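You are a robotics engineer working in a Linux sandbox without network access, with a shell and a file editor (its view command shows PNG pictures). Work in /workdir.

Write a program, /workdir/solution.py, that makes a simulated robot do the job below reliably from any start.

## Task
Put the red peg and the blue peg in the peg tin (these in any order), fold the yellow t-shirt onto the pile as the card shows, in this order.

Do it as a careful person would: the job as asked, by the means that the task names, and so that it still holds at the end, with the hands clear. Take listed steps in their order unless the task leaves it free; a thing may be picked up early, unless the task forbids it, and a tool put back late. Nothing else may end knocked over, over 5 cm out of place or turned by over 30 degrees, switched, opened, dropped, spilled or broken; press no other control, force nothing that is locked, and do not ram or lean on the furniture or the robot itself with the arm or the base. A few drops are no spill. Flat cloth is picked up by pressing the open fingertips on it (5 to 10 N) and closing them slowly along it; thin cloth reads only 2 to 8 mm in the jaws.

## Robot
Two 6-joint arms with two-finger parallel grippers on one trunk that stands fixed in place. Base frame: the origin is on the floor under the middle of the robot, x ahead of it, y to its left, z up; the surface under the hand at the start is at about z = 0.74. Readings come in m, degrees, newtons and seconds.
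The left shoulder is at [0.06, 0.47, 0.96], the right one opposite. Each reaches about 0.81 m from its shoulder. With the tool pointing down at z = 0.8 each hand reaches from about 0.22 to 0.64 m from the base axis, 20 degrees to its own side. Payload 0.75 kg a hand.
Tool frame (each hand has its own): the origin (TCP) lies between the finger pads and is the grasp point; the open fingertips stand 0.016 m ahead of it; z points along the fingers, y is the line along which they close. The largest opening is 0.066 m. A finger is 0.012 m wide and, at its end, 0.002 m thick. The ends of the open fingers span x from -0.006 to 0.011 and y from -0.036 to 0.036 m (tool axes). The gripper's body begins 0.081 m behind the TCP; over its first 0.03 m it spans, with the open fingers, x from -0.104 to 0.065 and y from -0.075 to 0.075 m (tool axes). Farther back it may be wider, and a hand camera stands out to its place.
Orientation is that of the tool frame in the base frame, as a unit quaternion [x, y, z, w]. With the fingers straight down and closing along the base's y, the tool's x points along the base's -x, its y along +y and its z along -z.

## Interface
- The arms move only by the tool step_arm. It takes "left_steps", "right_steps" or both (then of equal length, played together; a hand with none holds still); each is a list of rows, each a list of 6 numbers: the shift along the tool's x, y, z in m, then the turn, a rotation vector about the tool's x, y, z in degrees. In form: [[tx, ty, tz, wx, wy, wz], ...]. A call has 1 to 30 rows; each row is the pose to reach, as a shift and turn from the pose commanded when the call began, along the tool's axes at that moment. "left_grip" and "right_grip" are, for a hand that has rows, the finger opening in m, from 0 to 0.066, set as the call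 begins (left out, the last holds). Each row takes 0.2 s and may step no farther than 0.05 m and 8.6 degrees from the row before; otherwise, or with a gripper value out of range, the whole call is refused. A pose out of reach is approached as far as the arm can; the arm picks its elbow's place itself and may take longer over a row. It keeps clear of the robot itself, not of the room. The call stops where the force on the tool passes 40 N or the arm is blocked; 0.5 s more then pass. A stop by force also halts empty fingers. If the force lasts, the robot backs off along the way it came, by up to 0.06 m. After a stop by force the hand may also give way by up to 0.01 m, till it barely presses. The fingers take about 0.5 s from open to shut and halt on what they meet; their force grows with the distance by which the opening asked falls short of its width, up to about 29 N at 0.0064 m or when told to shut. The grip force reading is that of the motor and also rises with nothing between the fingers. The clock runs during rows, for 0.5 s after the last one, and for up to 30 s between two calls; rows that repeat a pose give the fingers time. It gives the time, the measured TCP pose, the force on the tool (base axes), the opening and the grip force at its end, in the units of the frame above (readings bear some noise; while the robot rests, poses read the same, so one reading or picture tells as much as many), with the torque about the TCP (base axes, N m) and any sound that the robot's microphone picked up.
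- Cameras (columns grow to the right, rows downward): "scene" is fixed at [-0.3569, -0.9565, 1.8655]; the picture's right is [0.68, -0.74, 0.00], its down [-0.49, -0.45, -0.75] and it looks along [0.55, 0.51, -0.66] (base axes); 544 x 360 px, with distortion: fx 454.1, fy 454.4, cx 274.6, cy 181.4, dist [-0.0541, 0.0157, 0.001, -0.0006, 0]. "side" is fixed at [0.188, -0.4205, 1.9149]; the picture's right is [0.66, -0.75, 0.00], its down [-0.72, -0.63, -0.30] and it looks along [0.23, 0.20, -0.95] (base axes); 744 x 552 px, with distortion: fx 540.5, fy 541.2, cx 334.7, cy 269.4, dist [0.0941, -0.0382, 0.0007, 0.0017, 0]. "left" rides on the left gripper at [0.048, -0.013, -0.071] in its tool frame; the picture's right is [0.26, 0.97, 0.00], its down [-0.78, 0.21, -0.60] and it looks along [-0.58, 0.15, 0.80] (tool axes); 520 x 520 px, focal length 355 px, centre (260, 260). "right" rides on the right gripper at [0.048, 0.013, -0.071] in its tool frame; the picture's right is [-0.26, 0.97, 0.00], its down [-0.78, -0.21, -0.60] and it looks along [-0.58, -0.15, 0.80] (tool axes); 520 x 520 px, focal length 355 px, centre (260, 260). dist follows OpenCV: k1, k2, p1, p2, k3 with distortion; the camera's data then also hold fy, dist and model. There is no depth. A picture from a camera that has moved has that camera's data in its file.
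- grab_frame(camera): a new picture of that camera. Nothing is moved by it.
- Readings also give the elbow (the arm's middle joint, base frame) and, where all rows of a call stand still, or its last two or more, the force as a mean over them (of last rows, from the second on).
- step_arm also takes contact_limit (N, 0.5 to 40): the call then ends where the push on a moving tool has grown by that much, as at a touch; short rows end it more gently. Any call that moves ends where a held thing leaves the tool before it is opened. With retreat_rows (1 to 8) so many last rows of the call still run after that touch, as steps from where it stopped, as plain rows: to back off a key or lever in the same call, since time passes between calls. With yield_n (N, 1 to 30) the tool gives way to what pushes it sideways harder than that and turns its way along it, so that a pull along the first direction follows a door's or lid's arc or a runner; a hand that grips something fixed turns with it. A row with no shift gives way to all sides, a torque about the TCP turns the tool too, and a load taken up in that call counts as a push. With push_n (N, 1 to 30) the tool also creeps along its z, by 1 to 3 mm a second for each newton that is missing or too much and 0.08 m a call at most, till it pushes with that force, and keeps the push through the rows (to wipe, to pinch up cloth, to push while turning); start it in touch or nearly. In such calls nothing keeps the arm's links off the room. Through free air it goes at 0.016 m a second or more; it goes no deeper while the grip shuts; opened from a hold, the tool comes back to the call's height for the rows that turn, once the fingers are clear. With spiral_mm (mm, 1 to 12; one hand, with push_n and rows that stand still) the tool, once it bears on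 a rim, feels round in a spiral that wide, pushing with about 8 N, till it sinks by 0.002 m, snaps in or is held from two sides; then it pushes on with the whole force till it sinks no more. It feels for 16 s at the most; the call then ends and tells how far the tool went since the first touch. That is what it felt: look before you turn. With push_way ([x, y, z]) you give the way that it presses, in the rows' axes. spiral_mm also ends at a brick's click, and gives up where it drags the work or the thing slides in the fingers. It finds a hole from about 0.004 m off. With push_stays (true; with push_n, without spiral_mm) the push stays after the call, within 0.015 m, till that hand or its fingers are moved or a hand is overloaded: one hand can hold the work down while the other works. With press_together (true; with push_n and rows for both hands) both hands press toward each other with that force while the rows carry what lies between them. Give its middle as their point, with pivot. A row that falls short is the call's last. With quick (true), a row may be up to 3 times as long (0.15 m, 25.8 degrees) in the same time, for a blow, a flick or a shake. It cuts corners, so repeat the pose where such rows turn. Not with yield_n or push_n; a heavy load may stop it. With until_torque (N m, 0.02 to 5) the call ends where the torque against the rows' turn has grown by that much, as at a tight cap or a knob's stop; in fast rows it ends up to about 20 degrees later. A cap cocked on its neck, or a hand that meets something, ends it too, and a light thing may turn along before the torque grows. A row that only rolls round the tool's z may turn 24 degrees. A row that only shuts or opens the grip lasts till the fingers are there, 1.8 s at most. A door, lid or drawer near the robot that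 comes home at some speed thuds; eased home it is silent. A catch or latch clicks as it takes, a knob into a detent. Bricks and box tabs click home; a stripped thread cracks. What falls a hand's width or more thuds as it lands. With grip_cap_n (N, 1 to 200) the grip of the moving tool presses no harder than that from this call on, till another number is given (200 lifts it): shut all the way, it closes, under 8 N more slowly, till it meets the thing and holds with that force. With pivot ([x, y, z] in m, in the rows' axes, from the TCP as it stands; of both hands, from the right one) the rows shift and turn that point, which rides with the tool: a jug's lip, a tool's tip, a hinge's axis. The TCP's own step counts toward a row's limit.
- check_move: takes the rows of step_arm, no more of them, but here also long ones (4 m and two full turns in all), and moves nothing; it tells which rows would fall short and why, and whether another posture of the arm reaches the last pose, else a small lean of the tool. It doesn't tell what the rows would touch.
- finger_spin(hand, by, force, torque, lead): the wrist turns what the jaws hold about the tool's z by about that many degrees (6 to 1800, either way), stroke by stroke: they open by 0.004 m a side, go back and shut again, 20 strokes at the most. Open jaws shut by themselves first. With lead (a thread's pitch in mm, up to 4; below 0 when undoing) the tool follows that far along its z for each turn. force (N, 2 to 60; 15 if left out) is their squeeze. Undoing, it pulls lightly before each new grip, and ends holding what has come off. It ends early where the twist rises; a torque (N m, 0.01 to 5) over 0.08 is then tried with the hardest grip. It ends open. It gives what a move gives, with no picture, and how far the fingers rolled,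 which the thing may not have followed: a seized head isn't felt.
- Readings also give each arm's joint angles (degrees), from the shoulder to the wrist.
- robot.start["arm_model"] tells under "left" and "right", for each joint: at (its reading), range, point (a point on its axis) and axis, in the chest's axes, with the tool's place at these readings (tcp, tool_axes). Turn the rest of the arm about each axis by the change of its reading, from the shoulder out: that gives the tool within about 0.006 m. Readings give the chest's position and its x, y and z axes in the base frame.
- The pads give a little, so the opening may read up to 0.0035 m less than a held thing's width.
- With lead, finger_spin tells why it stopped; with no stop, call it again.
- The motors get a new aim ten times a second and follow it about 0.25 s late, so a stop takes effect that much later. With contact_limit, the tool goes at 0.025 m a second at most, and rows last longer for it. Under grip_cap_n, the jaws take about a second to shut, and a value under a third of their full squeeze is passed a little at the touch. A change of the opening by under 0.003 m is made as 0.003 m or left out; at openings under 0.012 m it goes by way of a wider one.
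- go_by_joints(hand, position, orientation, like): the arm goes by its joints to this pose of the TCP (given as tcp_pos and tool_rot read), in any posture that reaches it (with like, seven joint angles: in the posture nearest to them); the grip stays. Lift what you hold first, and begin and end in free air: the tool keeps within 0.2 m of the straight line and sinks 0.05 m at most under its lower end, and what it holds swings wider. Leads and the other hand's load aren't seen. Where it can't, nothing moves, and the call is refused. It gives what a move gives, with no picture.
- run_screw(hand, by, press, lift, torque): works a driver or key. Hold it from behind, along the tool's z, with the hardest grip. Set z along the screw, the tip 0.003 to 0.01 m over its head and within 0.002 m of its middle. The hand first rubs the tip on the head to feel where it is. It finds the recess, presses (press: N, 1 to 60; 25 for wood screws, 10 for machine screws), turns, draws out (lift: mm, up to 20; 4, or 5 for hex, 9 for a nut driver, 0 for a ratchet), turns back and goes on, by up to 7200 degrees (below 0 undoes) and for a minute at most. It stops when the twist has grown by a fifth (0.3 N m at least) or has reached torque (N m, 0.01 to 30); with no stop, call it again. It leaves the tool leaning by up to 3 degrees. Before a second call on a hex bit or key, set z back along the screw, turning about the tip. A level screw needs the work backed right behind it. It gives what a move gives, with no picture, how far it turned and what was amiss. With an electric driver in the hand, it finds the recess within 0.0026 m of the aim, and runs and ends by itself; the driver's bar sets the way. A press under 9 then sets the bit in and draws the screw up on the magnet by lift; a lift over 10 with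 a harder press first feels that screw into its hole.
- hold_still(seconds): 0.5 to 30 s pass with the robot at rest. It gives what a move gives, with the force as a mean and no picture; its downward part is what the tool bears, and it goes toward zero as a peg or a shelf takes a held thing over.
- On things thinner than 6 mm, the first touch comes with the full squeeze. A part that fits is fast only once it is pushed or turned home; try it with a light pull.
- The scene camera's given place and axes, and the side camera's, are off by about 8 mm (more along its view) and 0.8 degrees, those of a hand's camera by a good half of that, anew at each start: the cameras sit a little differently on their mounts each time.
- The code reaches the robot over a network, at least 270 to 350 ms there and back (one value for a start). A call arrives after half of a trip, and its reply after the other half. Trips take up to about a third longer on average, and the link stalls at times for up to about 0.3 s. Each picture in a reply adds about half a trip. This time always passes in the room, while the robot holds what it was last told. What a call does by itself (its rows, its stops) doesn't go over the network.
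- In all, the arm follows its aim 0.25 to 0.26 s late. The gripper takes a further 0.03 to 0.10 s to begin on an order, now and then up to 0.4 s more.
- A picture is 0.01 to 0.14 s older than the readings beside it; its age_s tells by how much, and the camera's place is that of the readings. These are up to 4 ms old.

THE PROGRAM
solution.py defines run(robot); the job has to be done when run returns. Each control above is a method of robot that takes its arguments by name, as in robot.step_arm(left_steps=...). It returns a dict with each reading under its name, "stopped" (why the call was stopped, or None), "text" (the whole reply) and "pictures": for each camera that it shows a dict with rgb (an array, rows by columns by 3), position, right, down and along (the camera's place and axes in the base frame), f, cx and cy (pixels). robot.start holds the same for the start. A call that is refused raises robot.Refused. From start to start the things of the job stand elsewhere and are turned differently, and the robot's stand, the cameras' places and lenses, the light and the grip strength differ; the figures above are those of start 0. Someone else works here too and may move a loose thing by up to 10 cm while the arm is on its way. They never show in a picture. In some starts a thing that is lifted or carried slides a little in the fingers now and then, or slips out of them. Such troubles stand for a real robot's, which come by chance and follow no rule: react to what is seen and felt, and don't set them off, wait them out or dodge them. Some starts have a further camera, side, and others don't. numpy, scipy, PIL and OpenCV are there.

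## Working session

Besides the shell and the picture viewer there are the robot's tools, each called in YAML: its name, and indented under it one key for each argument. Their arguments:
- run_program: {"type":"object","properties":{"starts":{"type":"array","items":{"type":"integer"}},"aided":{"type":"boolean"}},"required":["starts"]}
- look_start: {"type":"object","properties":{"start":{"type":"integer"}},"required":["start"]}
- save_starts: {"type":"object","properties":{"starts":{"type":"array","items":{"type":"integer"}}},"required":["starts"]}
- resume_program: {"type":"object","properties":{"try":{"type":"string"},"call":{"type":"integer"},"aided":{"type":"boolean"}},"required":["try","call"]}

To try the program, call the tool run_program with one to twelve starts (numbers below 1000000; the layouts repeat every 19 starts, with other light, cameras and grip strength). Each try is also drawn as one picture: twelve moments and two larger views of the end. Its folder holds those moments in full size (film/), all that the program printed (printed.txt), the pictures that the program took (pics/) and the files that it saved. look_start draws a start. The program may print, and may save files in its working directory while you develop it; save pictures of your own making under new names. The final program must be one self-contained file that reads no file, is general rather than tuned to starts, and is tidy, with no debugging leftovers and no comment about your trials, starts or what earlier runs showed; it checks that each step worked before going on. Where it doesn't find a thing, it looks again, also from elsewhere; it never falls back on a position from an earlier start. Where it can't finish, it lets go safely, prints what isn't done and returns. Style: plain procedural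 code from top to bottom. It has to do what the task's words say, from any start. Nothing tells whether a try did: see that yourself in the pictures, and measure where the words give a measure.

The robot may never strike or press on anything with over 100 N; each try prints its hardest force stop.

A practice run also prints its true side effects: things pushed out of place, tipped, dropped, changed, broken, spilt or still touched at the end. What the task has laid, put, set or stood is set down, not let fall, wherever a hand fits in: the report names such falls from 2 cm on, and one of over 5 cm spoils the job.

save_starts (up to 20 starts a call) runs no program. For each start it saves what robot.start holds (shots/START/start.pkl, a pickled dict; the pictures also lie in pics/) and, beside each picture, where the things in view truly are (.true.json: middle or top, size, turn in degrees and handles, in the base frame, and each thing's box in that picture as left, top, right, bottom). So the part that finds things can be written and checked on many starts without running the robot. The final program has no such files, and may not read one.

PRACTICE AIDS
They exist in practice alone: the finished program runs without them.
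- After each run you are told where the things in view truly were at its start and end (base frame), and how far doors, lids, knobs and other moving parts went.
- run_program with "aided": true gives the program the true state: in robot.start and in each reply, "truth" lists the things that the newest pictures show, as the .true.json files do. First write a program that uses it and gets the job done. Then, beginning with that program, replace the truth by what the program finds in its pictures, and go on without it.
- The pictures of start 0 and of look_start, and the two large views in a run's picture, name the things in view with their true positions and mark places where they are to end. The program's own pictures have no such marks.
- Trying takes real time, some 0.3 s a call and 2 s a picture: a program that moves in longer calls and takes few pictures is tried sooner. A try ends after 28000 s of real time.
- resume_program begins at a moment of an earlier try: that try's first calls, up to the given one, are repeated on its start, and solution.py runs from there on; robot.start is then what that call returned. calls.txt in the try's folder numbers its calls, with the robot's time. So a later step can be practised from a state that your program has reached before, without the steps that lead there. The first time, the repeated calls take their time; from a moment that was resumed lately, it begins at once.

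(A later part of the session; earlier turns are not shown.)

View /workdir/v/a.png

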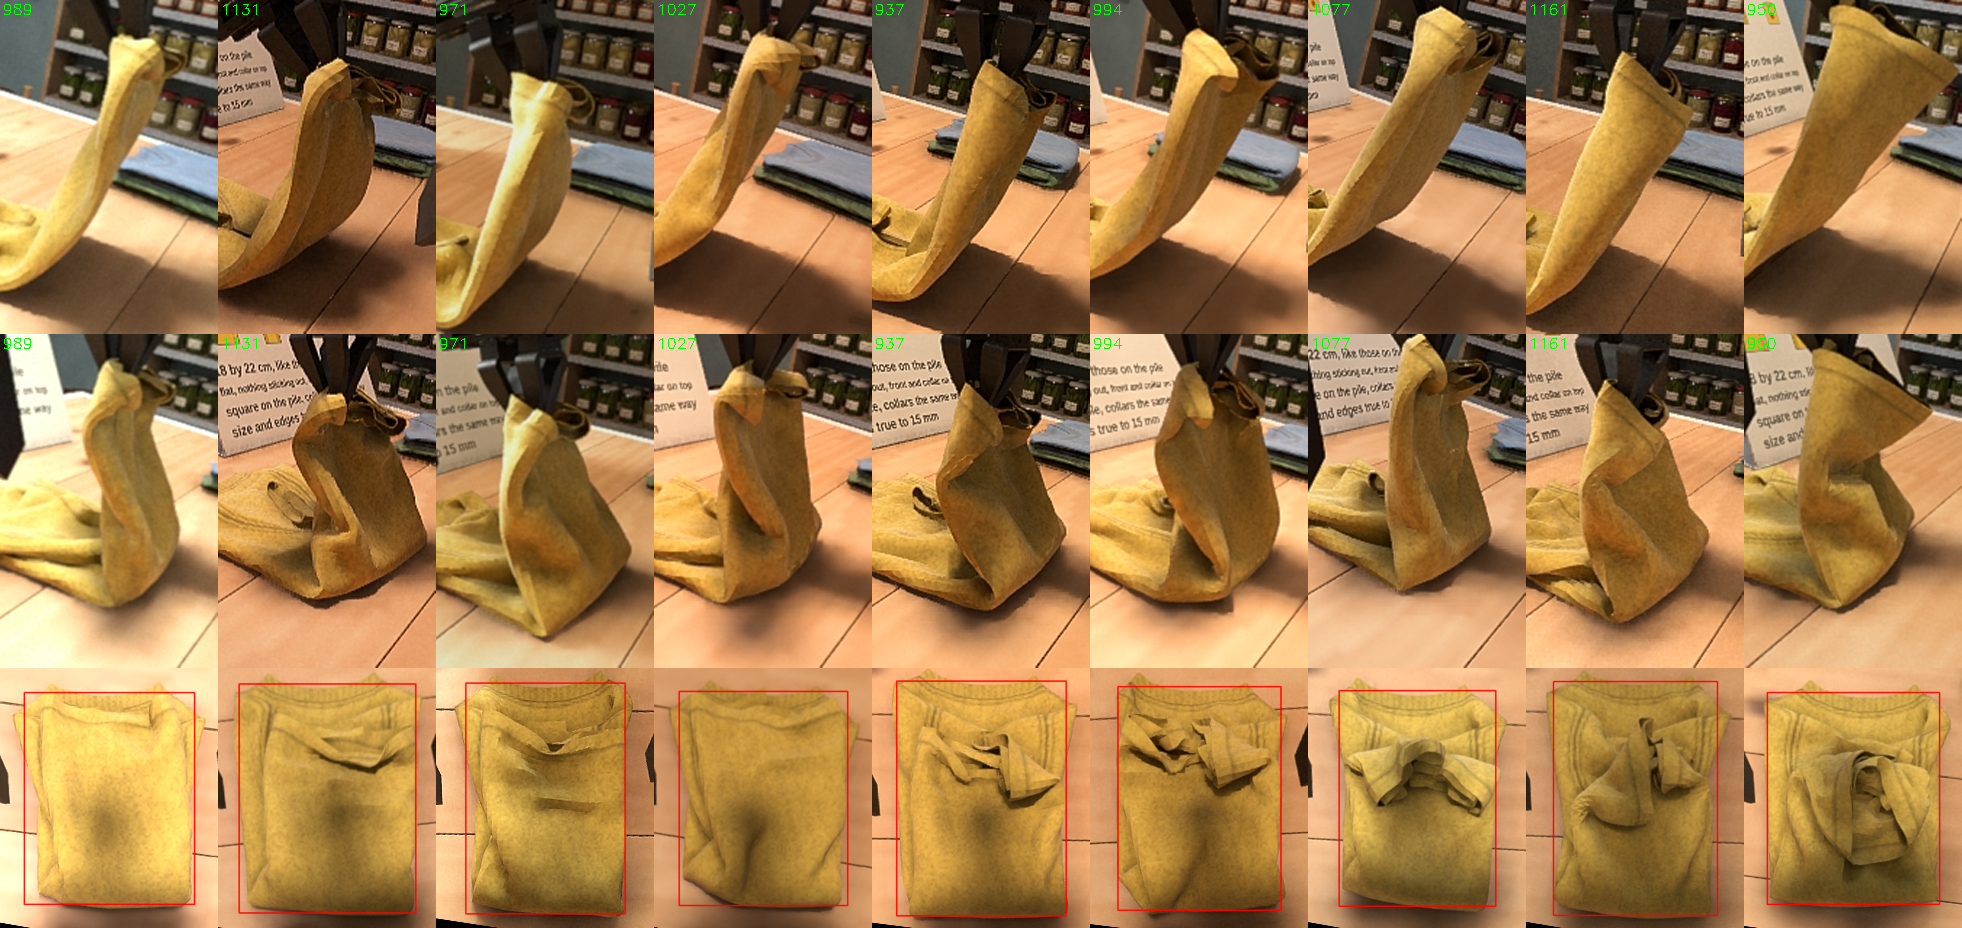

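```bash
cd /workdir; cat src/a_head.py src/c_move.py
```

```text
"""Puts two pegs in their tin, then folds a t-shirt onto a pile.

The left hand does the pegs and the right hand the shirt.  Everything is found with the hand
cameras: first from above, then from close by just before the fingers touch it.
"""
import cv2
import numpy as np
from scipy.optimize import least_squares
from scipy.spatial.transform import Rotation

TABLE = 0.74
UP = np.array([0.0, 0.0, 1.0])
OPEN = 0.066
TIP = 0.016                                     # the fingertips stand this far ahead of the TCP
SHOULDER = {"left": np.array([0.06, 0.47, 0.96]), "right": np.array([0.06, -0.47, 0.96])}
MIRROR = {"left": -1, "right": 1}

# Outlines in each thing's own frame.  For garments the first axis runs from hem to collar.
HALF_SHIRT = [(0.0, 0.168), (0.262, 0.168), (0.249, 0.21), (0.342, 0.262), (0.415, 0.14),
              (0.435, 0.075), (0.45, 0.06), (0.435, 0.0)]
SHIRT = np.array(HALF_SHIRT + [(u, -v) for u, v in HALF_SHIRT[-2::-1]])
NECK = np.array([0.44, 0.06])                   # the left end of the collar
SLEEVE_GRIP = np.array([0.317, 0.209])          # the place pinched on the left sleeve
SLEEVE_ANGLE = 27.3
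HALF_FOLDED = [(-0.108, 0.0), (-0.105, 0.075), (-0.093, 0.085), (0.0, 0.089), (0.093, 0.089), (0.098, 0.064),
               (0.11, 0.052), (0.098, 0.02)]
FOLDED = np.array(HALF_FOLDED + [(u, -v) for u, v in HALF_FOLDED[:0:-1]])
TIN = np.array([(0.07, 0.035), (-0.07, 0.035), (-0.07, -0.035), (0.07, -0.035)])
TIN_RIM = TABLE + 0.035
PEG_TOP = TABLE + 0.016
PILE_TOP = TABLE + 0.042

# The open fingers in the right hand's picture, tip corner first; the left hand's is its mirror image.
FINGERS = [np.array([(141, 222), (155, 248), (103, 580), (-60, 580), (-60, 326)]),
           np.array([(378, 165), (381, 198), (580, 560), (580, 179)])]

state = {}


# ---------------------------------------------------------------- arms

def facing(heading, tilt=0.0, roll=0.0):
    """Fingers down, closing across the heading; tilt swings their tips toward the heading."""
    return (Rotation.from_euler("ZY", [heading, -tilt], degrees=True).as_matrix() @ np.diag([-1.0, 1, -1])
            @ Rotation.from_euler("z", roll, degrees=True).as_matrix())


def leaning(orientation, direction, angle):
    """The same orientation with the fingertips swung toward a direction."""
    return Rotation.from_rotvec(np.radians(angle) * at_height(unit(direction - 90), 0)).as_matrix() @ orientation


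def between(first, second, share):
    return first @ Rotation.from_rotvec(Rotation.from_matrix(first.T @ second).as_rotvec() * share).as_matrix()


def tips_at(point, orientation):
    """The tool's pose that puts the middle between its fingertips at a point."""
    return np.asarray(point, float) - TIP * orientation[:, 2], orientation


def as_read(hand, position, orientation):
    return position, wrist_error(hand, position, orientation).T @ orientation


def joint_angles(hand, position, orientation):
    """Shoulder, elbow and wrist pitch for a pose as it is read."""
    upper, fore = 0.3059, 0.3
    wrist = position - 0.2 * orientation[:, 2] - SHOULDER[hand]
    radius = np.hypot(wrist[0], wrist[1])
    elbow = np.arccos(np.clip((wrist @ wrist - upper ** 2 - fore ** 2) / (2 * upper * fore), -1, 1))
    shoulder = np.arctan2(radius, wrist[2]) - np.arctan2(fore * np.sin(elbow), upper + fore * np.cos(elbow))
    forearm = at_height(wrist[:2] / radius * np.sin(shoulder + elbow), np.cos(shoulder + elbow))
    return np.degrees([shoulder, elbow, np.arccos(forearm @ orientation[:, 2])]) + [-11.3, 11.3, 0]


def feasible(hand, position, orientation):
    """Whether the arm reaches a pose with the gripper's body clear of the robot's stand."""
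    read = as_read(hand, position, orientation)[1]
    shoulder, elbow, wrist = joint_angles(hand, position, read)
    corners = np.array([(x, y, -0.081) for x in (-0.104, 0.065) for y in (-0.075, 0.075)])
    body = np.concatenate([corners @ orientation.T, corners @ read.T]) + position
    return shoulder < 68 and elbow > 30 and wrist < 122 and bool(np.all((body[:, 0] > 0.175) | (body[:, 2] > 0.92)))


def upright(hand, points, heading, roll=0.0, tilt=0.0):
    """The orientation at a heading, as near to a tilt as may be, with which the fingertips reach all the points."""
    choices = [facing(heading, tilt + change, roll) for change in sorted(range(-20, 91), key=abs)]
    return next((c for c in choices if all(feasible(hand, *tips_at(p, c)) for p in points)), choices[0])


def reading(hand):
    reply = state["reply"]
    return np.array(reply[hand + "_tcp_pos"]), Rotation.from_quat(reply[hand + "_tool_rot"]).as_matrix()


def aim(hand):
    """The pose last commanded."""
    position, orientation = state[hand]
    return position, wrist_error(hand, position, orientation) @ orientation


def gap(hand):
    return state["reply"][hand + "_finger_gap"]


def move(hand, poses, step=0.045, grip=None, hold=0):
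    """Takes the tool through poses, slowly where its joints have far to go.  Tells whether it got there."""
    rows = [state[hand]]
    for pose in poses:
        (p0, r0), (p1, r1) = rows[-1], as_read(hand, *pose)
        shares = np.linspace(0, 1, 21)
        joints = np.array([joint_angles(hand, p0 + (p1 - p0) * s, between(r0, r1, s)) for s in shares])
        least = max(np.linalg.norm(p1 - p0) / step, np.degrees(Rotation.from_matrix(r0.T @ r1).magnitude()) / 8.4) / 20
        cost = np.concatenate([[0], np.cumsum(np.maximum(np.abs(np.diff(joints[:, :2], axis=0)).max(1) / 8, least + 1e-9))])
        count = max(1, int(np.ceil(cost[-1] - 1e-6)))
        rows += [(p0 + (p1 - p0) * s, between(r0, r1, s))
                 for s in np.interp(np.linspace(0, cost[-1], count + 1)[1:], cost, shares)]
    rows = (rows[1:] or rows) + rows[-1:] * hold
    for first in range(0, len(rows), 30):
        p0, r0 = state[hand]
        order = {hand + "_steps": [[*(r0.T @ (p - p0)).tolist(),
                                    *Rotation.from_matrix(r0.T @ r).as_rotvec(degrees=True).tolist()]
                                   for p, r in rows[first:first + 30]]}
        if grip is not None:
            order[hand + "_grip"] = float(grip)
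        reply = state["reply"] = state["robot"].step_arm(**order)
        if reply["stopped"] or "out of reach" in reply["text"]:
            state[hand] = reading(hand)
            return False
        state[hand] = rows[first:first + 30][-1]
    return True


def travel(hand, position, orientation, grip=OPEN):
    """Goes to a pose by a way that stays well over the table and what is on it."""
    here, turned = aim(hand)
    safe = TABLE + 0.12
    way = []
    if np.linalg.norm((position - here)[:2]) > 0.05 or position[2] > safe:
        if here[2] < safe - 0.01:
            way.append((at_height(here[:2] - 0.02 * unit(bearing(here - SHOULDER[hand])), safe), turned))
        if position[2] < safe - 0.01:
            way.append((at_height(position, safe), orientation))
    if not move(hand, way + [(position, orientation)], grip=grip):
        move(hand, [(position, orientation)], step=0.025, grip=grip)


def lag(hand):
    """How far the tool is short of its command, sideways."""
    return at_height(state[hand][0] - reading(hand)[0], 0)


def softness(position):
    """How far the right hand gives way upward for each newton."""
    return np.sum((position - SHOULDER["right"])[:2] ** 2) / 210


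def press(position, orientation, force):
    """Lowers the right hand, coming from just above, till it presses with this force at about this pose.

    Gives the offset from that pose that it is then aiming at.
    """
    move("right", [(position + UP * 0.012, orientation)], step=0.012)
    idle = state["reply"]["right_force"][2]
    offset = 0.7 * lag("right") - UP * 0.6 * force * softness(position)
    for _ in range(8):
        move("right", [(position + offset, orientation)], step=0.006)
        missing = force - max(state["reply"]["right_force"][2] - idle, 0)
        if missing < 2:
            break
        offset = offset - UP * np.clip(missing * softness(position), 0.002, 0.008)
    return aim("right")[0] - position


def take_picture(hand):
    reply = state["reply"] = {**state["reply"], **state["robot"].grab_frame(camera=hand)}
    return make_view(hand, reply["pictures"][hand], *reading(hand))


def look(hand, point, distance, heading=None):
    """Aims the hand's camera at a point, as nearly from above as the arm allows, and takes a picture."""
    heading = bearing(point - SHOULDER[hand]) if heading is None else heading
    offset = np.array([0.048 - 0.44 * distance, (0.013 - 0.115 * distance) * MIRROR[hand], 0.89 * distance - 0.071])
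    for tilt in range(-20, 50, 3):
        orientation = facing(heading, tilt)
        if feasible(hand, point - orientation @ offset, orientation):
            break
    travel(hand, point - orientation @ offset, orientation)
    return take_picture(hand)


def hover(hand, point, orientation, height=0.06):
    """Holds the open fingertips over a point and takes a picture."""
    travel(hand, *tips_at(point + UP * height, orientation))
    return take_picture(hand)
```

```bash
cd /workdir; cat src/e_shirt.py; cat var/common.py var/v6.py; cat build.sh
```

```text
# ---------------------------------------------------------------- shirt

OPT = dict(F=0.086, cv=0.022, hem_end=0.325, ht=6, hw=0.066, hf=0.8, hh=0.19, dist=0.39, h=0.15, over=0.10, a1=12, P=0, P2=0, follow=0.7, extra=0.018, du=0.0, lead=0.19)


def on(pose, u, v, height=0.0):
    """The base point over a place given in a pose's frame."""
    return at_height(to_base(pose, (u, v)), TABLE + height)


def way(heading):
    return at_height(unit(heading), 0)


def arc(start, end, first, last, rise, count):
    """Fingertip poses along a half ellipse from one point to another."""
    shares = np.linspace(0, 1, count + 1)[1:]
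    return [tips_at(start + (end - start) * (1 - np.cos(np.pi * s)) / 2 + UP * rise * np.sin(np.pi * s),
                    between(first, last, (1 - np.cos(np.pi * s)) / 2)) for s in shares]


def arc_points(start, end, rise, count):
    return [start + (end - start) * (1 - np.cos(a)) / 2 + UP * rise * np.sin(a) for a in np.linspace(0, np.pi, count + 1)[1:]]


def carry_hem(path):
    return carry(path, 0.03)


def holds_cloth():
    return gap("right") > 0.0012


def carry(path, step):
    """Takes the pinched cloth along a path, going on more slowly after a stop.  Tells whether it is still held."""
    for _ in range(3):
        if move("right", path, step=step):
            break
        nearest = int(np.argmin([np.linalg.norm(position - reading("right")[0]) for position, _ in path]))
        path, step = path[min(nearest + 1, len(path) - 1):], 0.6 * step
    return holds_cloth()


def let_go(shift, opening):
    """Opens the right hand a little and brushes the fingers off the cloth."""
    position, orientation = aim("right")
    move("right", [(position, orientation), (position + shift, orientation)], step=0.011, grip=opening)
    position, orientation = aim("right")
    move("right", [(position + UP * 0.03, orientation)], step=0.03)


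def survey(pose, u, distance):
    return look("right", on(pose, u, 0), distance, pose[2] + 8)


def close_edge(edge, outward, orientation, z):
    """Looks at an edge of the cloth from just over it and gives where it really is."""
    view = hover("right", edge - 0.015 * way(outward), orientation, 0.065)
    offset = edge_offset(view, edge, outward, z)
    return edge if offset is None else edge + offset * way(outward)


def pinch_edge(edge, inward, orientation, opening, follow, stages):
    """With one finger on the table just outside an edge and one on the cloth, scoops up all its layers.

    While the fingers close, the hand follows the inner one by this share.  Gives the point where they meet.
    """
    across = orientation[:, 1] * -np.sign(orientation[:, 1] @ inward)

    def outer_tip(width):
        return edge + inward * ((opening - width) * -(across @ inward) * follow - 0.008)

    def stance(width, offset):
        return tips_at(outer_tip(width) - across * width / 2 + offset, orientation)

    move("right", [stance(opening, UP * 0.03)], grip=opening)
    offset = press(*stance(opening, 0), 5.5)
    for width in stages:
        move("right", [stance(width, offset)], step=0.02, grip=width)
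        offset = offset + UP * softness(edge) * max(state["reply"]["right_force"][2] - 15, 0)
    move("right", [stance(0.006, offset)], step=0.02, grip=0.0, hold=2)
    return outer_tip(0.006)


def pinch_flat(grip, inward, orientation):
    """Lays the open fingertips astride a flat edge, sweeps the outer one in to `grip` and pinches there."""
    position = tips_at(grip - 0.02 * inward, orientation)[0]
    move("right", [(position + UP * 0.03, orientation)], grip=0.04)
    offset = press(position, orientation, 6)
    move("right", [(position + offset + 0.02 * inward, orientation)], step=0.007, hold=1)
    move("right", [], grip=0.0, hold=3)
    if not holds_cloth():
        let_go(UP * 0.02, 0.04)
        return False
    return True


def slide(pose, goal, u, v, height):
    """Lays the open fingertips on the cloth at (u, v) and slides it over the table from one pose to another."""
    start, end = on(pose, u, v, height), on(goal, u, v, height)
    first, last = upright("right", [start, start + UP * 0.05], pose[2]), upright("right", [end], goal[2])
    travel("right", *tips_at(start + UP * 0.045, first))
    move("right", [tips_at(start, first)], step=0.012)
    end = end + 0.008 * (end - start) / max(np.linalg.norm(end - start), 0.02)
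    move("right", [tips_at(end, last)], step=0.02, hold=1)
    move("right", [tips_at(end + UP * 0.045, last)], step=0.025)


def over_sleeve(shirt, side):
    """A close view of a sleeve.  side: 1 left, -1 right."""
    heading = shirt[2] + SLEEVE_ANGLE * side
    point = on(shirt, *SLEEVE_GRIP * [1, side]) + 0.02 * way(heading + 90 * side) - 0.03 * way(heading)
    return hover("right", point, upright("right", [point + UP * 0.1], heading), 0.1)


def locate_shirt():
    """Finds the open shirt, and calibrates the right wrist on it."""
    for spot in ((0.42, -0.25), (0.45, -0.1), (0.45, -0.4), (0.55, -0.25)):
        shirt = find_shirt(look("right", at_height(spot, TABLE), 0.5, 12))
        if shirt is None:
            continue
        close = over_sleeve(shirt, -1)
        near = find_sleeve(close, shirt, -1)
        if near is None:
            continue
        left = look("right", on(near, 0.26, 0.19), 0.3)
        above = survey(near, 0.2, 0.48)
        far = find_shirt(above)
        if far is not None:
            return calibrate([above, close, left], far, near, "yellow", SHIRT, TABLE + 0.002)
    return None


def locate_pile():
    """Finds the pile from above, then from nearer."""
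    for spot in ((0.44, -0.66), (0.44, -0.52), (0.5, -0.8), (0.58, -0.6)):
        pile = find_pile(look("right", at_height(spot, TABLE), 0.42))
        if pile is not None:
            pile = find_pile(look("right", at_height(pile, PILE_TOP), 0.3, pile[2] + 5))
        if pile is not None:
            return pile
    return None


def fold_corner(shirt, side):
    """Takes a corner of the hem to just beyond the shirt's middle."""
    inward = way(shirt[2] - 90 * side)
    edge = on(shirt, 0.035, 0.167 * side)
    first = upright("right", [edge + UP * z + inward * d for z in (-0.01, 0.06) for d in (0, 0.03)], shirt[2])
    for _ in range(3):
        grip = close_edge(edge, shirt[2] + 90 * side, first, TABLE + 0.002) + 0.025 * inward
        if pinch_flat(grip, inward, first):
            end = grip + (0.167 - 0.05 + OPT["cv"]) * inward + UP * 0.015
            held = carry(arc(grip + UP * 0.006, end, first, upright("right", [end + 0.03 * inward], shirt[2]), 0.03, 6), 0.02)
            let_go(0.03 * inward + UP * 0.004, 0.02)
            return held
    return False


def fold_sleeve(shirt, side):
    """Lays a sleeve, which has swung toward the hem with its corner, on the shirt's middle."""
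    seen = turned(shirt, NECK * [1, side], 17 * side)
    for _ in range(3):
        found = find_sleeve(over_sleeve(seen, side), seen, side, range(-18, 19, 3))
        if found is None:
            continue
        seen = found
        heading = seen[2] + SLEEVE_ANGLE * side
        grip, inward = on(seen, *SLEEVE_GRIP * [1, side]), way(heading - 90 * side)
        first = upright("right", [grip - UP * 0.015 - inward * d for d in (0, 0.02)], heading)
        if pinch_flat(grip, inward, first):
            reach = SLEEVE_GRIP[1] - OPT["F"]
            end = on(shirt, SLEEVE_GRIP[0] - 0.005, (OPT["F"] - reach + 0.02) * side, 0.017)
            beyond, brush = end + 0.008 * way(shirt[2]) + UP * 0.007, 0.03 * way(shirt[2] - 90 * side) + UP * 0.004
            last = upright("right", [beyond, end + brush], shirt[2] - SLEEVE_ANGLE * side)
            held = carry(arc(grip + UP * 0.008, beyond, first, last, 0.4 * reach, 8) + [tips_at(end, last)], 0.02)
            let_go(brush, 0.02)
            return held
    return False


def working_place(shirt, pile):
    """Where the half folded shirt should lie so that its left sleeve and its hem are within reach."""
    goal = shirt.copy()
    goal[0] = max(goal[0], 0.225)
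    corners = to_base(pile, FOLDED)
    while (np.linalg.norm(to_base(goal, (0.28, 0.175)) - SHOULDER["right"][:2]) > 0.675
           and to_own(goal, corners)[:, 1].max() < -0.15):
        goal[1] -= 0.005
    return goal


def fold_hem_up(strip, length):
    """Pinches the hem's middle and takes it in a high arc to the shoulders."""
    hem, along = on(strip, -length / 2, 0, 0.001), way(strip[2])
    for _ in range(3):
        hem = close_edge(hem, strip[2] + 180, upright("right", [hem + 0.015 * along + UP * 0.065], strip[2], -90), TABLE + 0.004)
        first = upright("right", [hem + (OPT["hw"] / 2 - 0.017) * along], strip[2], -90, OPT["ht"])
        log("HEMTILT", np.degrees(np.arcsin(first[:, 2] @ along)))
        grip = pinch_edge(hem, along, first, OPT["hw"], OPT["hf"], OPT["hw"] * np.array([0.8, 0.6, 0.4, 0.25]))
        if gap("right") > 0.002:
            break
        let_go(UP * 0.02, 0.05)
    else:
        return False
    end = hem + along * (OPT["hem_end"] + 0.025) - (grip - hem) + UP * 0.03
    points = arc_points(grip + UP * 0.007, end, OPT["hh"], 12)
    tilts = np.interp(np.arange(12), [0, 1, 4, 8, 11], [OPT["ht"], 0, -OPT["P"], -OPT["P"], OPT["P2"]])
    path = [tips_at(point, upright("right", [point, point + 0.03 * along], strip[2], -90, tilt)) for point, tilt in zip(points, tilts)]
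    log("PITCH", [round(np.degrees(np.arcsin(o[:, 2] @ along))) for _, o in path])
    held = carry_hem(path)
    let_go(0.03 * along + UP * 0.008, 0.025)
    return held


def turning_place(pile, table_edge):
    """Where the folded shirt should lie before it is turned over: square with the pile, on its left."""
    goal = np.array([*to_base(pile, (0, OPT["dist"])), pile[2]])
    goal[0] += max(0.0, table_edge - to_base(goal, FOLDED)[:, 0].min())
    return goal


def turning_path(packet, width, depth, pile, tilt, slant):
    """Tool poses that stand the folded shirt up on its right edge and draw it, turned over, onto the pile."""
    span = width - depth
    stops = [(packet, -width / 2 + span * np.cos(a), 0.005 + OPT["h"] * np.sin(a), -20 + 30 * a / (np.pi / 2))
             for a in np.radians([0, 20, 40, 60, 75, 90])]
    stops += [(pile, v, z, slant * share) for v, z, share in OPT["via"]]
    stops += [(pile, depth - width / 2 - OPT["extra"], 0.06, slant), (pile, -width / 2 - OPT["extra"] - 0.015, 0.07, slant)]
    return [tips_at(on(pose, OPT["du"], v, z), leaning(facing(pose[2], tilt), pose[2] + 90, lean)) for pose, v, z, lean in stops]


def turn_onto_pile(packet, width, pile):
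    """Pinches the folded shirt's left edge, swings it up and over, and lays it down across the pile."""
    for tilt, slant in sorted(((t, s) for t in range(0, 34, 3) for s in range(OPT['a1'], -1, -6)), key=lambda pair: 1.5 * pair[0] - pair[1]):
        path = turning_path(packet, width, 0.028, pile, tilt, slant)
        if all(feasible("right", *pose) for pose in path):
            break
    first, inward = path[0][1], way(packet[2] - 90)
    for _ in range(3):
        edge = close_edge(on(packet, OPT["du"], width / 2, 0.001), packet[2] + 90, first, TABLE + 0.008)
        grip = pinch_edge(edge, inward, first, OPEN, OPT["follow"], [0.05, 0.035, 0.022])
        if gap("right") > 0.004:
            break
        let_go(UP * 0.02, OPEN)
    else:
        return False
    packet = np.array([*(edge + inward * width / 2)[:2], packet[2]])
    path = turning_path(packet, width, (grip - edge) @ inward, pile, tilt, slant)
    log('TURN', tilt, slant)
    held = carry(path[1:-1], 0.03)
    let_go(path[-1][0] - path[-2][0], 0.035)
    return held


def fold_shirt():
    """Gives None when the shirt lies folded on the pile, else what is amiss."""
    shirt = locate_shirt()
    if shirt is None:
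        return "the t-shirt was not found"
    pile = locate_pile()
    if pile is None:
        return "the pile was not found"
    table_edge = shirt[0] - 0.02

    if not (fold_corner(shirt, -1) and fold_sleeve(shirt, -1)):
        return "the right side could not be folded in"
    for attempt in range(3):
        shirt = find_shirt(look("right", on(shirt, 0.19, 0.05), 0.48, shirt[2] + 8), -0.04)
        if shirt is None:
            return "the t-shirt lost its shape in the first fold"
        goal = working_place(shirt, pile)
        if np.linalg.norm(goal[:2] - shirt[:2]) < 0.018 or attempt == 2:
            break
        for u in (0.33, 0.11):
            slide(shirt, goal, u, -0.04, -0.002)
        shirt = goal
    if not (fold_corner(shirt, 1) and fold_sleeve(shirt, 1)):
        return "the left side could not be folded in"

    strip = np.array([*to_base(shirt, (0.22, 0)), shirt[2]])
    for attempt in range(3):
        found = measure_cloth(survey(strip, -0.03, 0.48), TABLE + 0.006, strip)
        if found is None:
            return "the t-shirt was lost from sight"
        strip, size, _ = found
        short = 0.258 - on(strip, -size[0] / 2, 0)[0]
        if short < 0.006 or attempt == 2:
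            break
        slide(strip, strip + [short, 0, 0], 0, 0, 0.0)
    if not fold_hem_up(strip, size[0]):
        return "the hem could not be held"

    packet = np.array([*to_base(strip, (0.11, 0)), strip[2]])
    goal = turning_place(pile, table_edge)
    for attempt in range(3):
        found = measure_cloth(survey(packet, 0, 0.36), TABLE + 0.012, packet)
        if found is None:
            return "the t-shirt was lost from sight"
        packet, size, _ = found
        if (np.linalg.norm(goal[:2] - packet[:2]) < 0.03 and abs(goal[2] - packet[2]) < 10) or attempt == 2:
            break
        slide(packet, goal, 0, 0, 0.006)
        packet = goal
    pile = find_pile(look("right", at_height(pile, PILE_TOP), 0.3, pile[2] + 5))
    if pile is None:
        pile = locate_pile()
    if not turn_onto_pile(packet, size[1], pile):
        return "the folded t-shirt could not be held"
    found = measure_cloth(look("right", at_height(pile, PILE_TOP), 0.36, pile[2] + 5), PILE_TOP + 0.012, pile)
    return None


def run(robot):
    state.clear()
    state.update(robot=robot, reply=robot.start)
    for hand in SHOULDER:
        state[hand] = reading(hand)
    travel("right", np.array([0.36, -0.45, 1.08]), facing(0))
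    for colour in put_pegs_in_tin():
        print("Not done: the", colour, "peg is not in the tin.")
    travel("left", np.array([0.33, 0.4, 1.05]), facing(0))
    problem = fold_shirt()
    if problem:
        print("Not done:", problem + ".")

def watch(target, heading=-70, distance=0.42, tilt=35):
    orientation = facing(heading, tilt)
    offset = np.array([0.048 - 0.44 * distance, -(0.013 - 0.115 * distance), 0.89 * distance - 0.071])
    travel("left", np.array(target) - orientation @ offset, orientation)

def snap(tag, cam='left'):
    im = state['robot'].grab_frame(camera=cam)['pictures'][cam]['rgb']; state['n'] = state.get('n', 0) + 1
    if cam == 'left': im = im[::-1, ::-1][130:, 30:490]
    cv2.imwrite(f"o{state['n']:02d}_{tag}.png", np.ascontiguousarray(im[..., ::-1]))

def filmed(path, tag, at, **k):
    last = 0
    for n, i in enumerate(list(at) + [len(path)]):
        ok = move("right", path[last:i], **k); last = i
        if i < len(path): snap(tag + str(n + 1))
    return ok

_mc2 = measure_cloth
def measure_cloth(*a):
    r = _mc2(*a)
    if r is not None: state['size'] = r[1]
    return r

_hem = fold_hem_up
def fold_hem_up(strip, length):
    watch(on(strip, -0.02, 0, 0.07), -75, 0.45, 40)
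    r = _hem(strip, length)
    travel("left", np.array([0.33, 0.4, 1.05]), facing(0))
    return r

def carry_hem(path):
    filmed(path, 'hem', (4, 6, 9), step=0.03)
    return holds_cloth()

def variant():
    global put_pegs_in_tin
    put_pegs_in_tin = lambda: []
    n = K // 19 % 6
    OPT.update(dist=0.27, h=0.16, via=[(0.11, 0.155, 1), (0.02, 0.125, 1), (-0.04, 0.095, 1)], ht=8, extra=0.012, hem_end=0.315)
    OPT.update(hh=(0.18, 0.145)[n % 2], P=(0, 25, 50)[n // 2])
    log('VARIANT', n, OPT)
#!/bin/bash
# build.sh [variant file] : dev build;  build.sh final : clean build
cd /workdir
if [ "$1" = final ]; then cat src/[a-e]_*.py > solution.py; else cat src/[a-e]_*.py src/z_dev.py $1 > solution.py; fi
python3 -c "import ast;ast.parse(open('solution.py').read())" && wc -l solution.py
```

```bash
cd /workdir; cat src/b_see.py
```

```text
# ---------------------------------------------------------------- plane geometry

def unit(angle):
    return np.array([np.cos(np.radians(angle)), np.sin(np.radians(angle))])


def wrap(angle, period=360.0):
    return (angle + period / 2) % period - period / 2


def bearing(vector):
    return float(np.degrees(np.arctan2(vector[1], vector[0])))


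def to_base(pose, points):
    """Base x, y of points given in the frame of a pose (x, y, heading)."""
    return np.asarray(pose[:2]) + np.asarray(points, float) @ np.array([unit(pose[2]), unit(pose[2] + 90)])


def to_own(pose, points):
    return (np.asarray(points, float)[..., :2] - pose[:2]) @ np.array([unit(pose[2]), unit(pose[2] + 90)]).T


def turned(pose, point, angle):
    """A pose turned about a point of its own frame."""
    return np.array([*(to_base(pose, point) - to_base((0, 0, pose[2] + angle), point)), pose[2] + angle])


def at_height(xy, z):
    return np.array([xy[0], xy[1], z])


# ---------------------------------------------------------------- pictures

def finger_outlines(hand):
    return [f if hand == "right" else f * [-1, 1] + [519, 0] for f in FINGERS]


def locate_fingers(hand, grey):
    """Pixel shift of each dark fingertip from its nominal place, from all pictures taken so far."""
    state.setdefault(hand + "_greys", []).append(grey)
    mean = np.mean(state[hand + "_greys"], 0)
    shifts = []
    for outline in finger_outlines(hand):
        col, row = outline[0]
        shape = cv2.fillPoly(np.zeros((121, 121), np.float32), [(outline - outline[0] + 60).astype(np.int32)], 1)
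        edge = cv2.GaussianBlur(shape, (0, 0), 4) - cv2.GaussianBlur(shape, (0, 0), 1)
        match = cv2.matchTemplate(mean[row - 105:row + 106, col - 105:col + 106], edge - edge.mean(), cv2.TM_CCORR)
        _, best, _, place = cv2.minMaxLoc(match)
        shifts.append(np.array(place) - 45 if best > 0.1 * np.abs(edge).sum() else None)
    return None if any(s is None for s in shifts) else shifts


def wrist_error(hand, position, orientation):
    """The turn from the tool's orientation as it is read to the true one."""
    along = orientation[:, 2]
    across = at_height(unit(bearing(position - 0.2 * along - SHOULDER[hand]) + 90), 0)
    turn = np.radians(state.get(hand + "_error", np.zeros(3))) @ np.array([across, np.cross(across, along), along])
    return Rotation.from_rotvec(turn).as_matrix()


def make_view(hand, picture, position, orientation):
    """A picture with its camera's place corrected by where the fingertips show, and its colour classes."""
    view = {"hand": hand, "tool": (position, orientation), "f": picture["f"], "centre": np.array([picture["cx"], picture["cy"]]),
            "axes": np.array([picture["right"], picture["down"], picture["along"]], float),
            "position": np.array(picture["position"], float), "rgb": picture["rgb"]}
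    red, green, blue = cv2.split(cv2.GaussianBlur(picture["rgb"].astype(np.float32), (0, 0), 1.0) + 4)
    view["grey"] = np.log(red + green + blue)
    shifts = locate_fingers(hand, view["grey"])
    outlines = finger_outlines(hand)
    if shifts is not None:
        rows, moved = [], []
        for outline, shift, depth in zip(outlines, shifts, (0.1012, 0.0912)):
            x, y = (outline[0] + shift - view["centre"]) / view["f"]
            rows += [(-1, 0, x), (0, -1, y)]
            moved += list(shift * depth / view["f"])
        view["position"] += np.linalg.lstsq(np.array(rows), np.array(moved), rcond=None)[0] @ view["axes"]
        outlines = [o + s for o, s in zip(outlines, shifts)]
    free = np.ones(picture["rgb"].shape[:2], np.uint8)
    for outline in outlines:
        cv2.fillPoly(free, [outline.astype(np.int32)], 0)
    free = cv2.erode(free, np.ones((17, 17) if shifts is not None else (61, 61), np.uint8))
    warm, gold = np.log(red / green), np.log(green / blue)
    lit = np.maximum(np.maximum(red, green), blue) > 30
    view["free"] = free.astype(np.float32)
    for name, mask in (("yellow", lit & (gold - 0.7 * warm > 0.4) & (warm > -0.02) & (gold > 0.5)),
                       ("red", lit & (warm > 0.55) & (warm - gold > 0.4)),
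                       ("blue", lit & (warm + gold < -0.08) & (gold < 0)),
                       ("cool", lit & (warm + gold < 0.15)),
                       ("green", (warm < 0.1) & (gold > 0) & (red < 190) & (gold - warm > 0.06) & (gold < 0.6))):
        view[name] = np.where(mask, 1, -1).astype(np.float32) * view["free"]
    return view


def sample(view, layer, points, z):
    """A layer of the picture at base points x, y on the height z; 0 where it doesn't show them."""
    tcp, turn = view["tool"][0], wrist_error(view["hand"], *view["tool"])
    points = np.concatenate([points, np.full(points.shape[:-1] + (1,), z)], -1)
    rays = ((points - tcp) @ turn + tcp - view["position"]) @ view["axes"].T
    pixels = (view["centre"] - 0.5 + view["f"] * rays[..., :2] / np.maximum(rays[..., 2:], 1e-3)).astype(np.float32)
    return cv2.remap(view[layer], np.clip(pixels, -9, 9999), None, cv2.INTER_LINEAR)


def plane(pose, reach, step):
    """A grid of base points around a pose, along its axes, and the same in its own frame."""
    reach = np.broadcast_to(reach, 2)
    own = np.stack(np.meshgrid(*[np.arange(-round(r / step), round(r / step) + 1) * step for r in reach],
                               indexing="ij"), -1)
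    return to_base(pose, own), own


def search_outline(view, layer, outline, z, guess, shift, turns, step, left_of=-1.0):
    """Best pose of an outline within `shift` of a guess, turned by one of `turns`.

    Only its part left of `left_of` counts.  Also gives how well the picture agrees with it (-1 to 1)
    and the share of it that the picture shows.
    """
    margin = 0.02
    half = np.round((np.abs(outline).max(0) + margin) / step).astype(int)
    inside = np.zeros(2 * half + 1, np.uint8)
    cv2.fillPoly(inside, [np.round((outline / step + half)[:, ::-1] * 16).astype(np.int32)], 1, shift=4)
    around = cv2.distanceTransform(1 - inside, cv2.DIST_L2, 3) < margin / step
    shape = np.where(inside > 0, 1, -1.0 * around).astype(np.float32)
    shape[:, (np.arange(shape.shape[1]) - half[1]) * step < left_of] = 0
    best = None
    for heading in guess[2] + np.array(turns, float):
        points, _ = plane((guess[0], guess[1], heading), (half + round(shift / step)) * step, step)
        seen = sample(view, layer, points, z)
        agree = cv2.matchTemplate(seen, shape, cv2.TM_CCORR)
        shown = cv2.matchTemplate(np.abs(seen), np.abs(shape), cv2.TM_CCORR)
        _, score, _, (col, row) = cv2.minMaxLoc(agree - (0.5 if shift > 0.05 else 0.9) * shown)
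        if best is None or score > best[0]:
            best = (score, np.array([*points[row + half[0], col + half[1]], heading]), agree[row, col], shown[row, col])
    return best[1], best[2] / max(best[3], 1), best[3] / np.abs(shape).sum()


def fit_outline(views, layer, outline, z, pose, left_of=-1.0, may_turn=True, wrists=([],)):
    """Pulls an outline from a nearby pose onto the edges in the views.

    With first guesses `wrists`, the wrist's error (pitch, side, roll) is fitted along with it and kept.
    """
    edge = np.concatenate([np.linspace(a, b, int(np.linalg.norm(b - a) / 0.004) + 2)[:-1]
                           for a, b in zip(outline, np.roll(outline, -1, 0))])
    edge = edge[edge[:, 1] > left_of]
    for view in views:
        mask = (view[layer] > 0).astype(np.uint8)
        view["distance"] = cv2.distanceTransform(mask, cv2.DIST_L2, 5) - cv2.distanceTransform(1 - mask, cv2.DIST_L2, 5)
        view["clear"] = cv2.erode(view["free"], np.ones((9, 9)), borderValue=0)

    def posed(values):
        if len(values) > 3:
            state[views[0]["hand"] + "_error"] = values[3:]
        return pose + values[:3] * [0.01, 0.01, may_turn]

    def misfit(values):
        points = to_base(posed(values), edge)[None]
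        return np.concatenate([sample(v, "distance", points, z)[0] * (sample(v, "clear", points, z)[0] > 0.99)
                               * (v["position"][2] - z) / 0.4 for v in views] + [0.3 * values])

    def slopes(values):
        return np.stack([misfit(values + d) - misfit(values - d) for d in 0.1 * np.eye(len(values))], 1) / 0.2

    fits = []
    for wrist in wrists:
        rough = least_squares(misfit, np.append(np.zeros(3), wrist), slopes, loss="cauchy", f_scale=8, max_nfev=30)
        fits.append(least_squares(misfit, rough.x, slopes, loss="cauchy", f_scale=2, max_nfev=30))
    return posed(min(fits, key=lambda fit: fit.cost).x)


def calibrate(views, far, near, layer, outline, z):
    """Finds the wrist's error from an outline that seems to lie at `far` in the first view, from high up,
    and at `near` in the second, from close by.  Gives its true pose.
    """
    hand, high, low = views[0]["hand"], views[0]["tool"][0], views[1]["tool"][0]
    lean = np.degrees((far - near)[:2] / (high[2] - low[2]))
    azimuth = bearing(high - SHOULDER[hand])
    wrist = state.get(hand + "_error", np.zeros(3)) + [lean @ unit(azimuth), lean @ unit(azimuth + 90), 0]
    guesses = [wrist] + [wrist * [0.5, 1, 1] + [0, 0, roll] for roll in (-4, 4)]
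    return fit_outline(views, layer, outline, z, near, wrists=guesses)


def blobs(view, layer, z, centre, reach, step=0.002):
    """The connected patches of one colour around a place, as arrays of base points, largest first."""
    points, _ = plane((centre[0], centre[1], 0), reach, step)
    mask = cv2.morphologyEx((sample(view, layer, points, z) > 0).astype(np.uint8), cv2.MORPH_OPEN, np.ones((3, 3)))
    count, labels = cv2.connectedComponents(mask)
    return sorted((points[labels == k] for k in range(1, count)), key=len, reverse=True)


def find_shirt(view, left_of=-1.0):
    """Pose of the open shirt or of its left part (middle of the hem, heading to the collar), or None."""
    pose = search_outline(view, "yellow", SHIRT, TABLE, (0.3, -0.25, 0), 0.3, range(-40, 41, 5), 0.006, left_of)[0]
    pose, agree, shown = search_outline(view, "yellow", SHIRT, TABLE, pose, 0.05, range(-16, 17, 2), 0.004, left_of)
    return fit_outline([view], "yellow", SHIRT, TABLE + 0.002, pose, left_of) if agree > 0.75 and shown > 0.45 else None


def find_sleeve(view, shirt, side, turns=(0,)):
    """The pose of a shirt whose sleeve would lie as it does in a close view, or None."""
    fits = [search_outline(view, "yellow", SHIRT, TABLE + 0.002, turned(shirt, SLEEVE_GRIP * [1, side], angle), 0.05, [0], 0.002)
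            for angle in turns]
    pose, agree, _ = max(fits, key=lambda fit: fit[1])
    return fit_outline([view], "yellow", SHIRT, TABLE + 0.002, pose, may_turn=len(turns) > 1) if agree > 0.8 else None


def measure_cloth(view, z, guess):
    """The rectangle round the yellow cloth near a pose: its middle and heading, its size, and the cloth's points."""
    view["printed"] = np.maximum(view["yellow"], view["red"])
    patches = blobs(view, "printed", z, guess, 0.32)
    if not patches or len(patches[0]) < 3000:
        return None
    best = None
    for heading in guess[2] + np.arange(-30, 30.1, 0.5):
        low, high = np.percentile(to_own(np.array([0, 0, heading]), patches[0]), (1, 99), axis=0)
        if best is None or np.prod(high - low) < np.prod(best[1]):
            best = np.array([*to_base((0, 0, heading), (low + high) / 2), heading]), high - low
    return best[0], best[1] / 0.98, patches[0]


def edge_offset(view, point, outward, z):
    """How far beyond a point, in the direction `outward`, the yellow cloth ends; None if that doesn't show."""
    points, own = plane((point[0], point[1], outward), (0.045, 0.015), 0.001)
    profile = sample(view, "yellow", points, z).mean(1)
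    end = int(np.argmax(np.cumsum(profile)))
    return own[end, 0, 0] if profile[:end].sum() > 5 and profile[end:].sum() < -5 else None


def find_pile(view):
    """Pose of the folded shirt on top of the pile (middle, heading to the collar), or None."""
    z = PILE_TOP - 0.008
    pose = search_outline(view, "cool", FOLDED, z, (0.45, -0.6, 0), 0.35, range(-90, 90, 6), 0.006)[0]
    turns = [half + turn for half in (0, 180) for turn in range(-6, 7)]
    pose, agree, shown = search_outline(view, "cool", FOLDED, z, pose, 0.02, turns, 0.002)
    pose[2] = wrap(pose[2])
    return fit_outline([view], "cool", FOLDED, z, pose) if agree > 0.7 and shown > 0.5 else None


def find_tin(view, near, reach):
    """Pose of the tin's rim, or None."""
    pose = search_outline(view, "green", TIN, TIN_RIM, (near[0], near[1], 0), reach, range(0, 180, 8), 0.004)[0]
    pose, agree, shown = search_outline(view, "green", TIN, TIN_RIM, pose, 0.012, range(-8, 9), 0.001)
    return pose if agree > 0.5 and shown > 0.45 else None


def find_peg(view, colour, near, reach):
    """Pose of a peg (middle, heading to its head) found by its coloured head and its two legs, or None."""
    z = PEG_TOP - 0.003
    heads = [b for b in blobs(view, colour, z, near, reach, 0.001) if 250 < len(b) < 1500]
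    if not heads:
        return None
    head = heads[0]
    middle = head.mean(0)
    axis = bearing(np.linalg.eigh(np.cov(head.T))[1][:, 1])
    across = np.arange(-12, 13) * 0.001
    legs = np.cos(np.pi * (np.abs(across) - 0.004) / 0.004) * (np.abs(across) < 0.009)
    legs -= legs.mean()
    best = None
    for heading in [axis + half + turn for half in (0, 180) for turn in range(-16, 17, 2)]:
        points, _ = plane((*(middle - 0.043 * unit(heading)), heading), (0.02, 0.015), 0.001)
        shown = sample(view, "free", points, z).min(1) > 0.99
        if shown.sum() > 12:
            profile = np.median(sample(view, "grey", points, z)[shown], 0)
            score = np.correlate(profile, legs).max()
            if best is None or score > best[0]:
                best = (score, heading)
    if best is None or best[0] < 1.0:
        return None
    return np.array([*(middle - 0.027 * unit(best[1])), best[1]])
```

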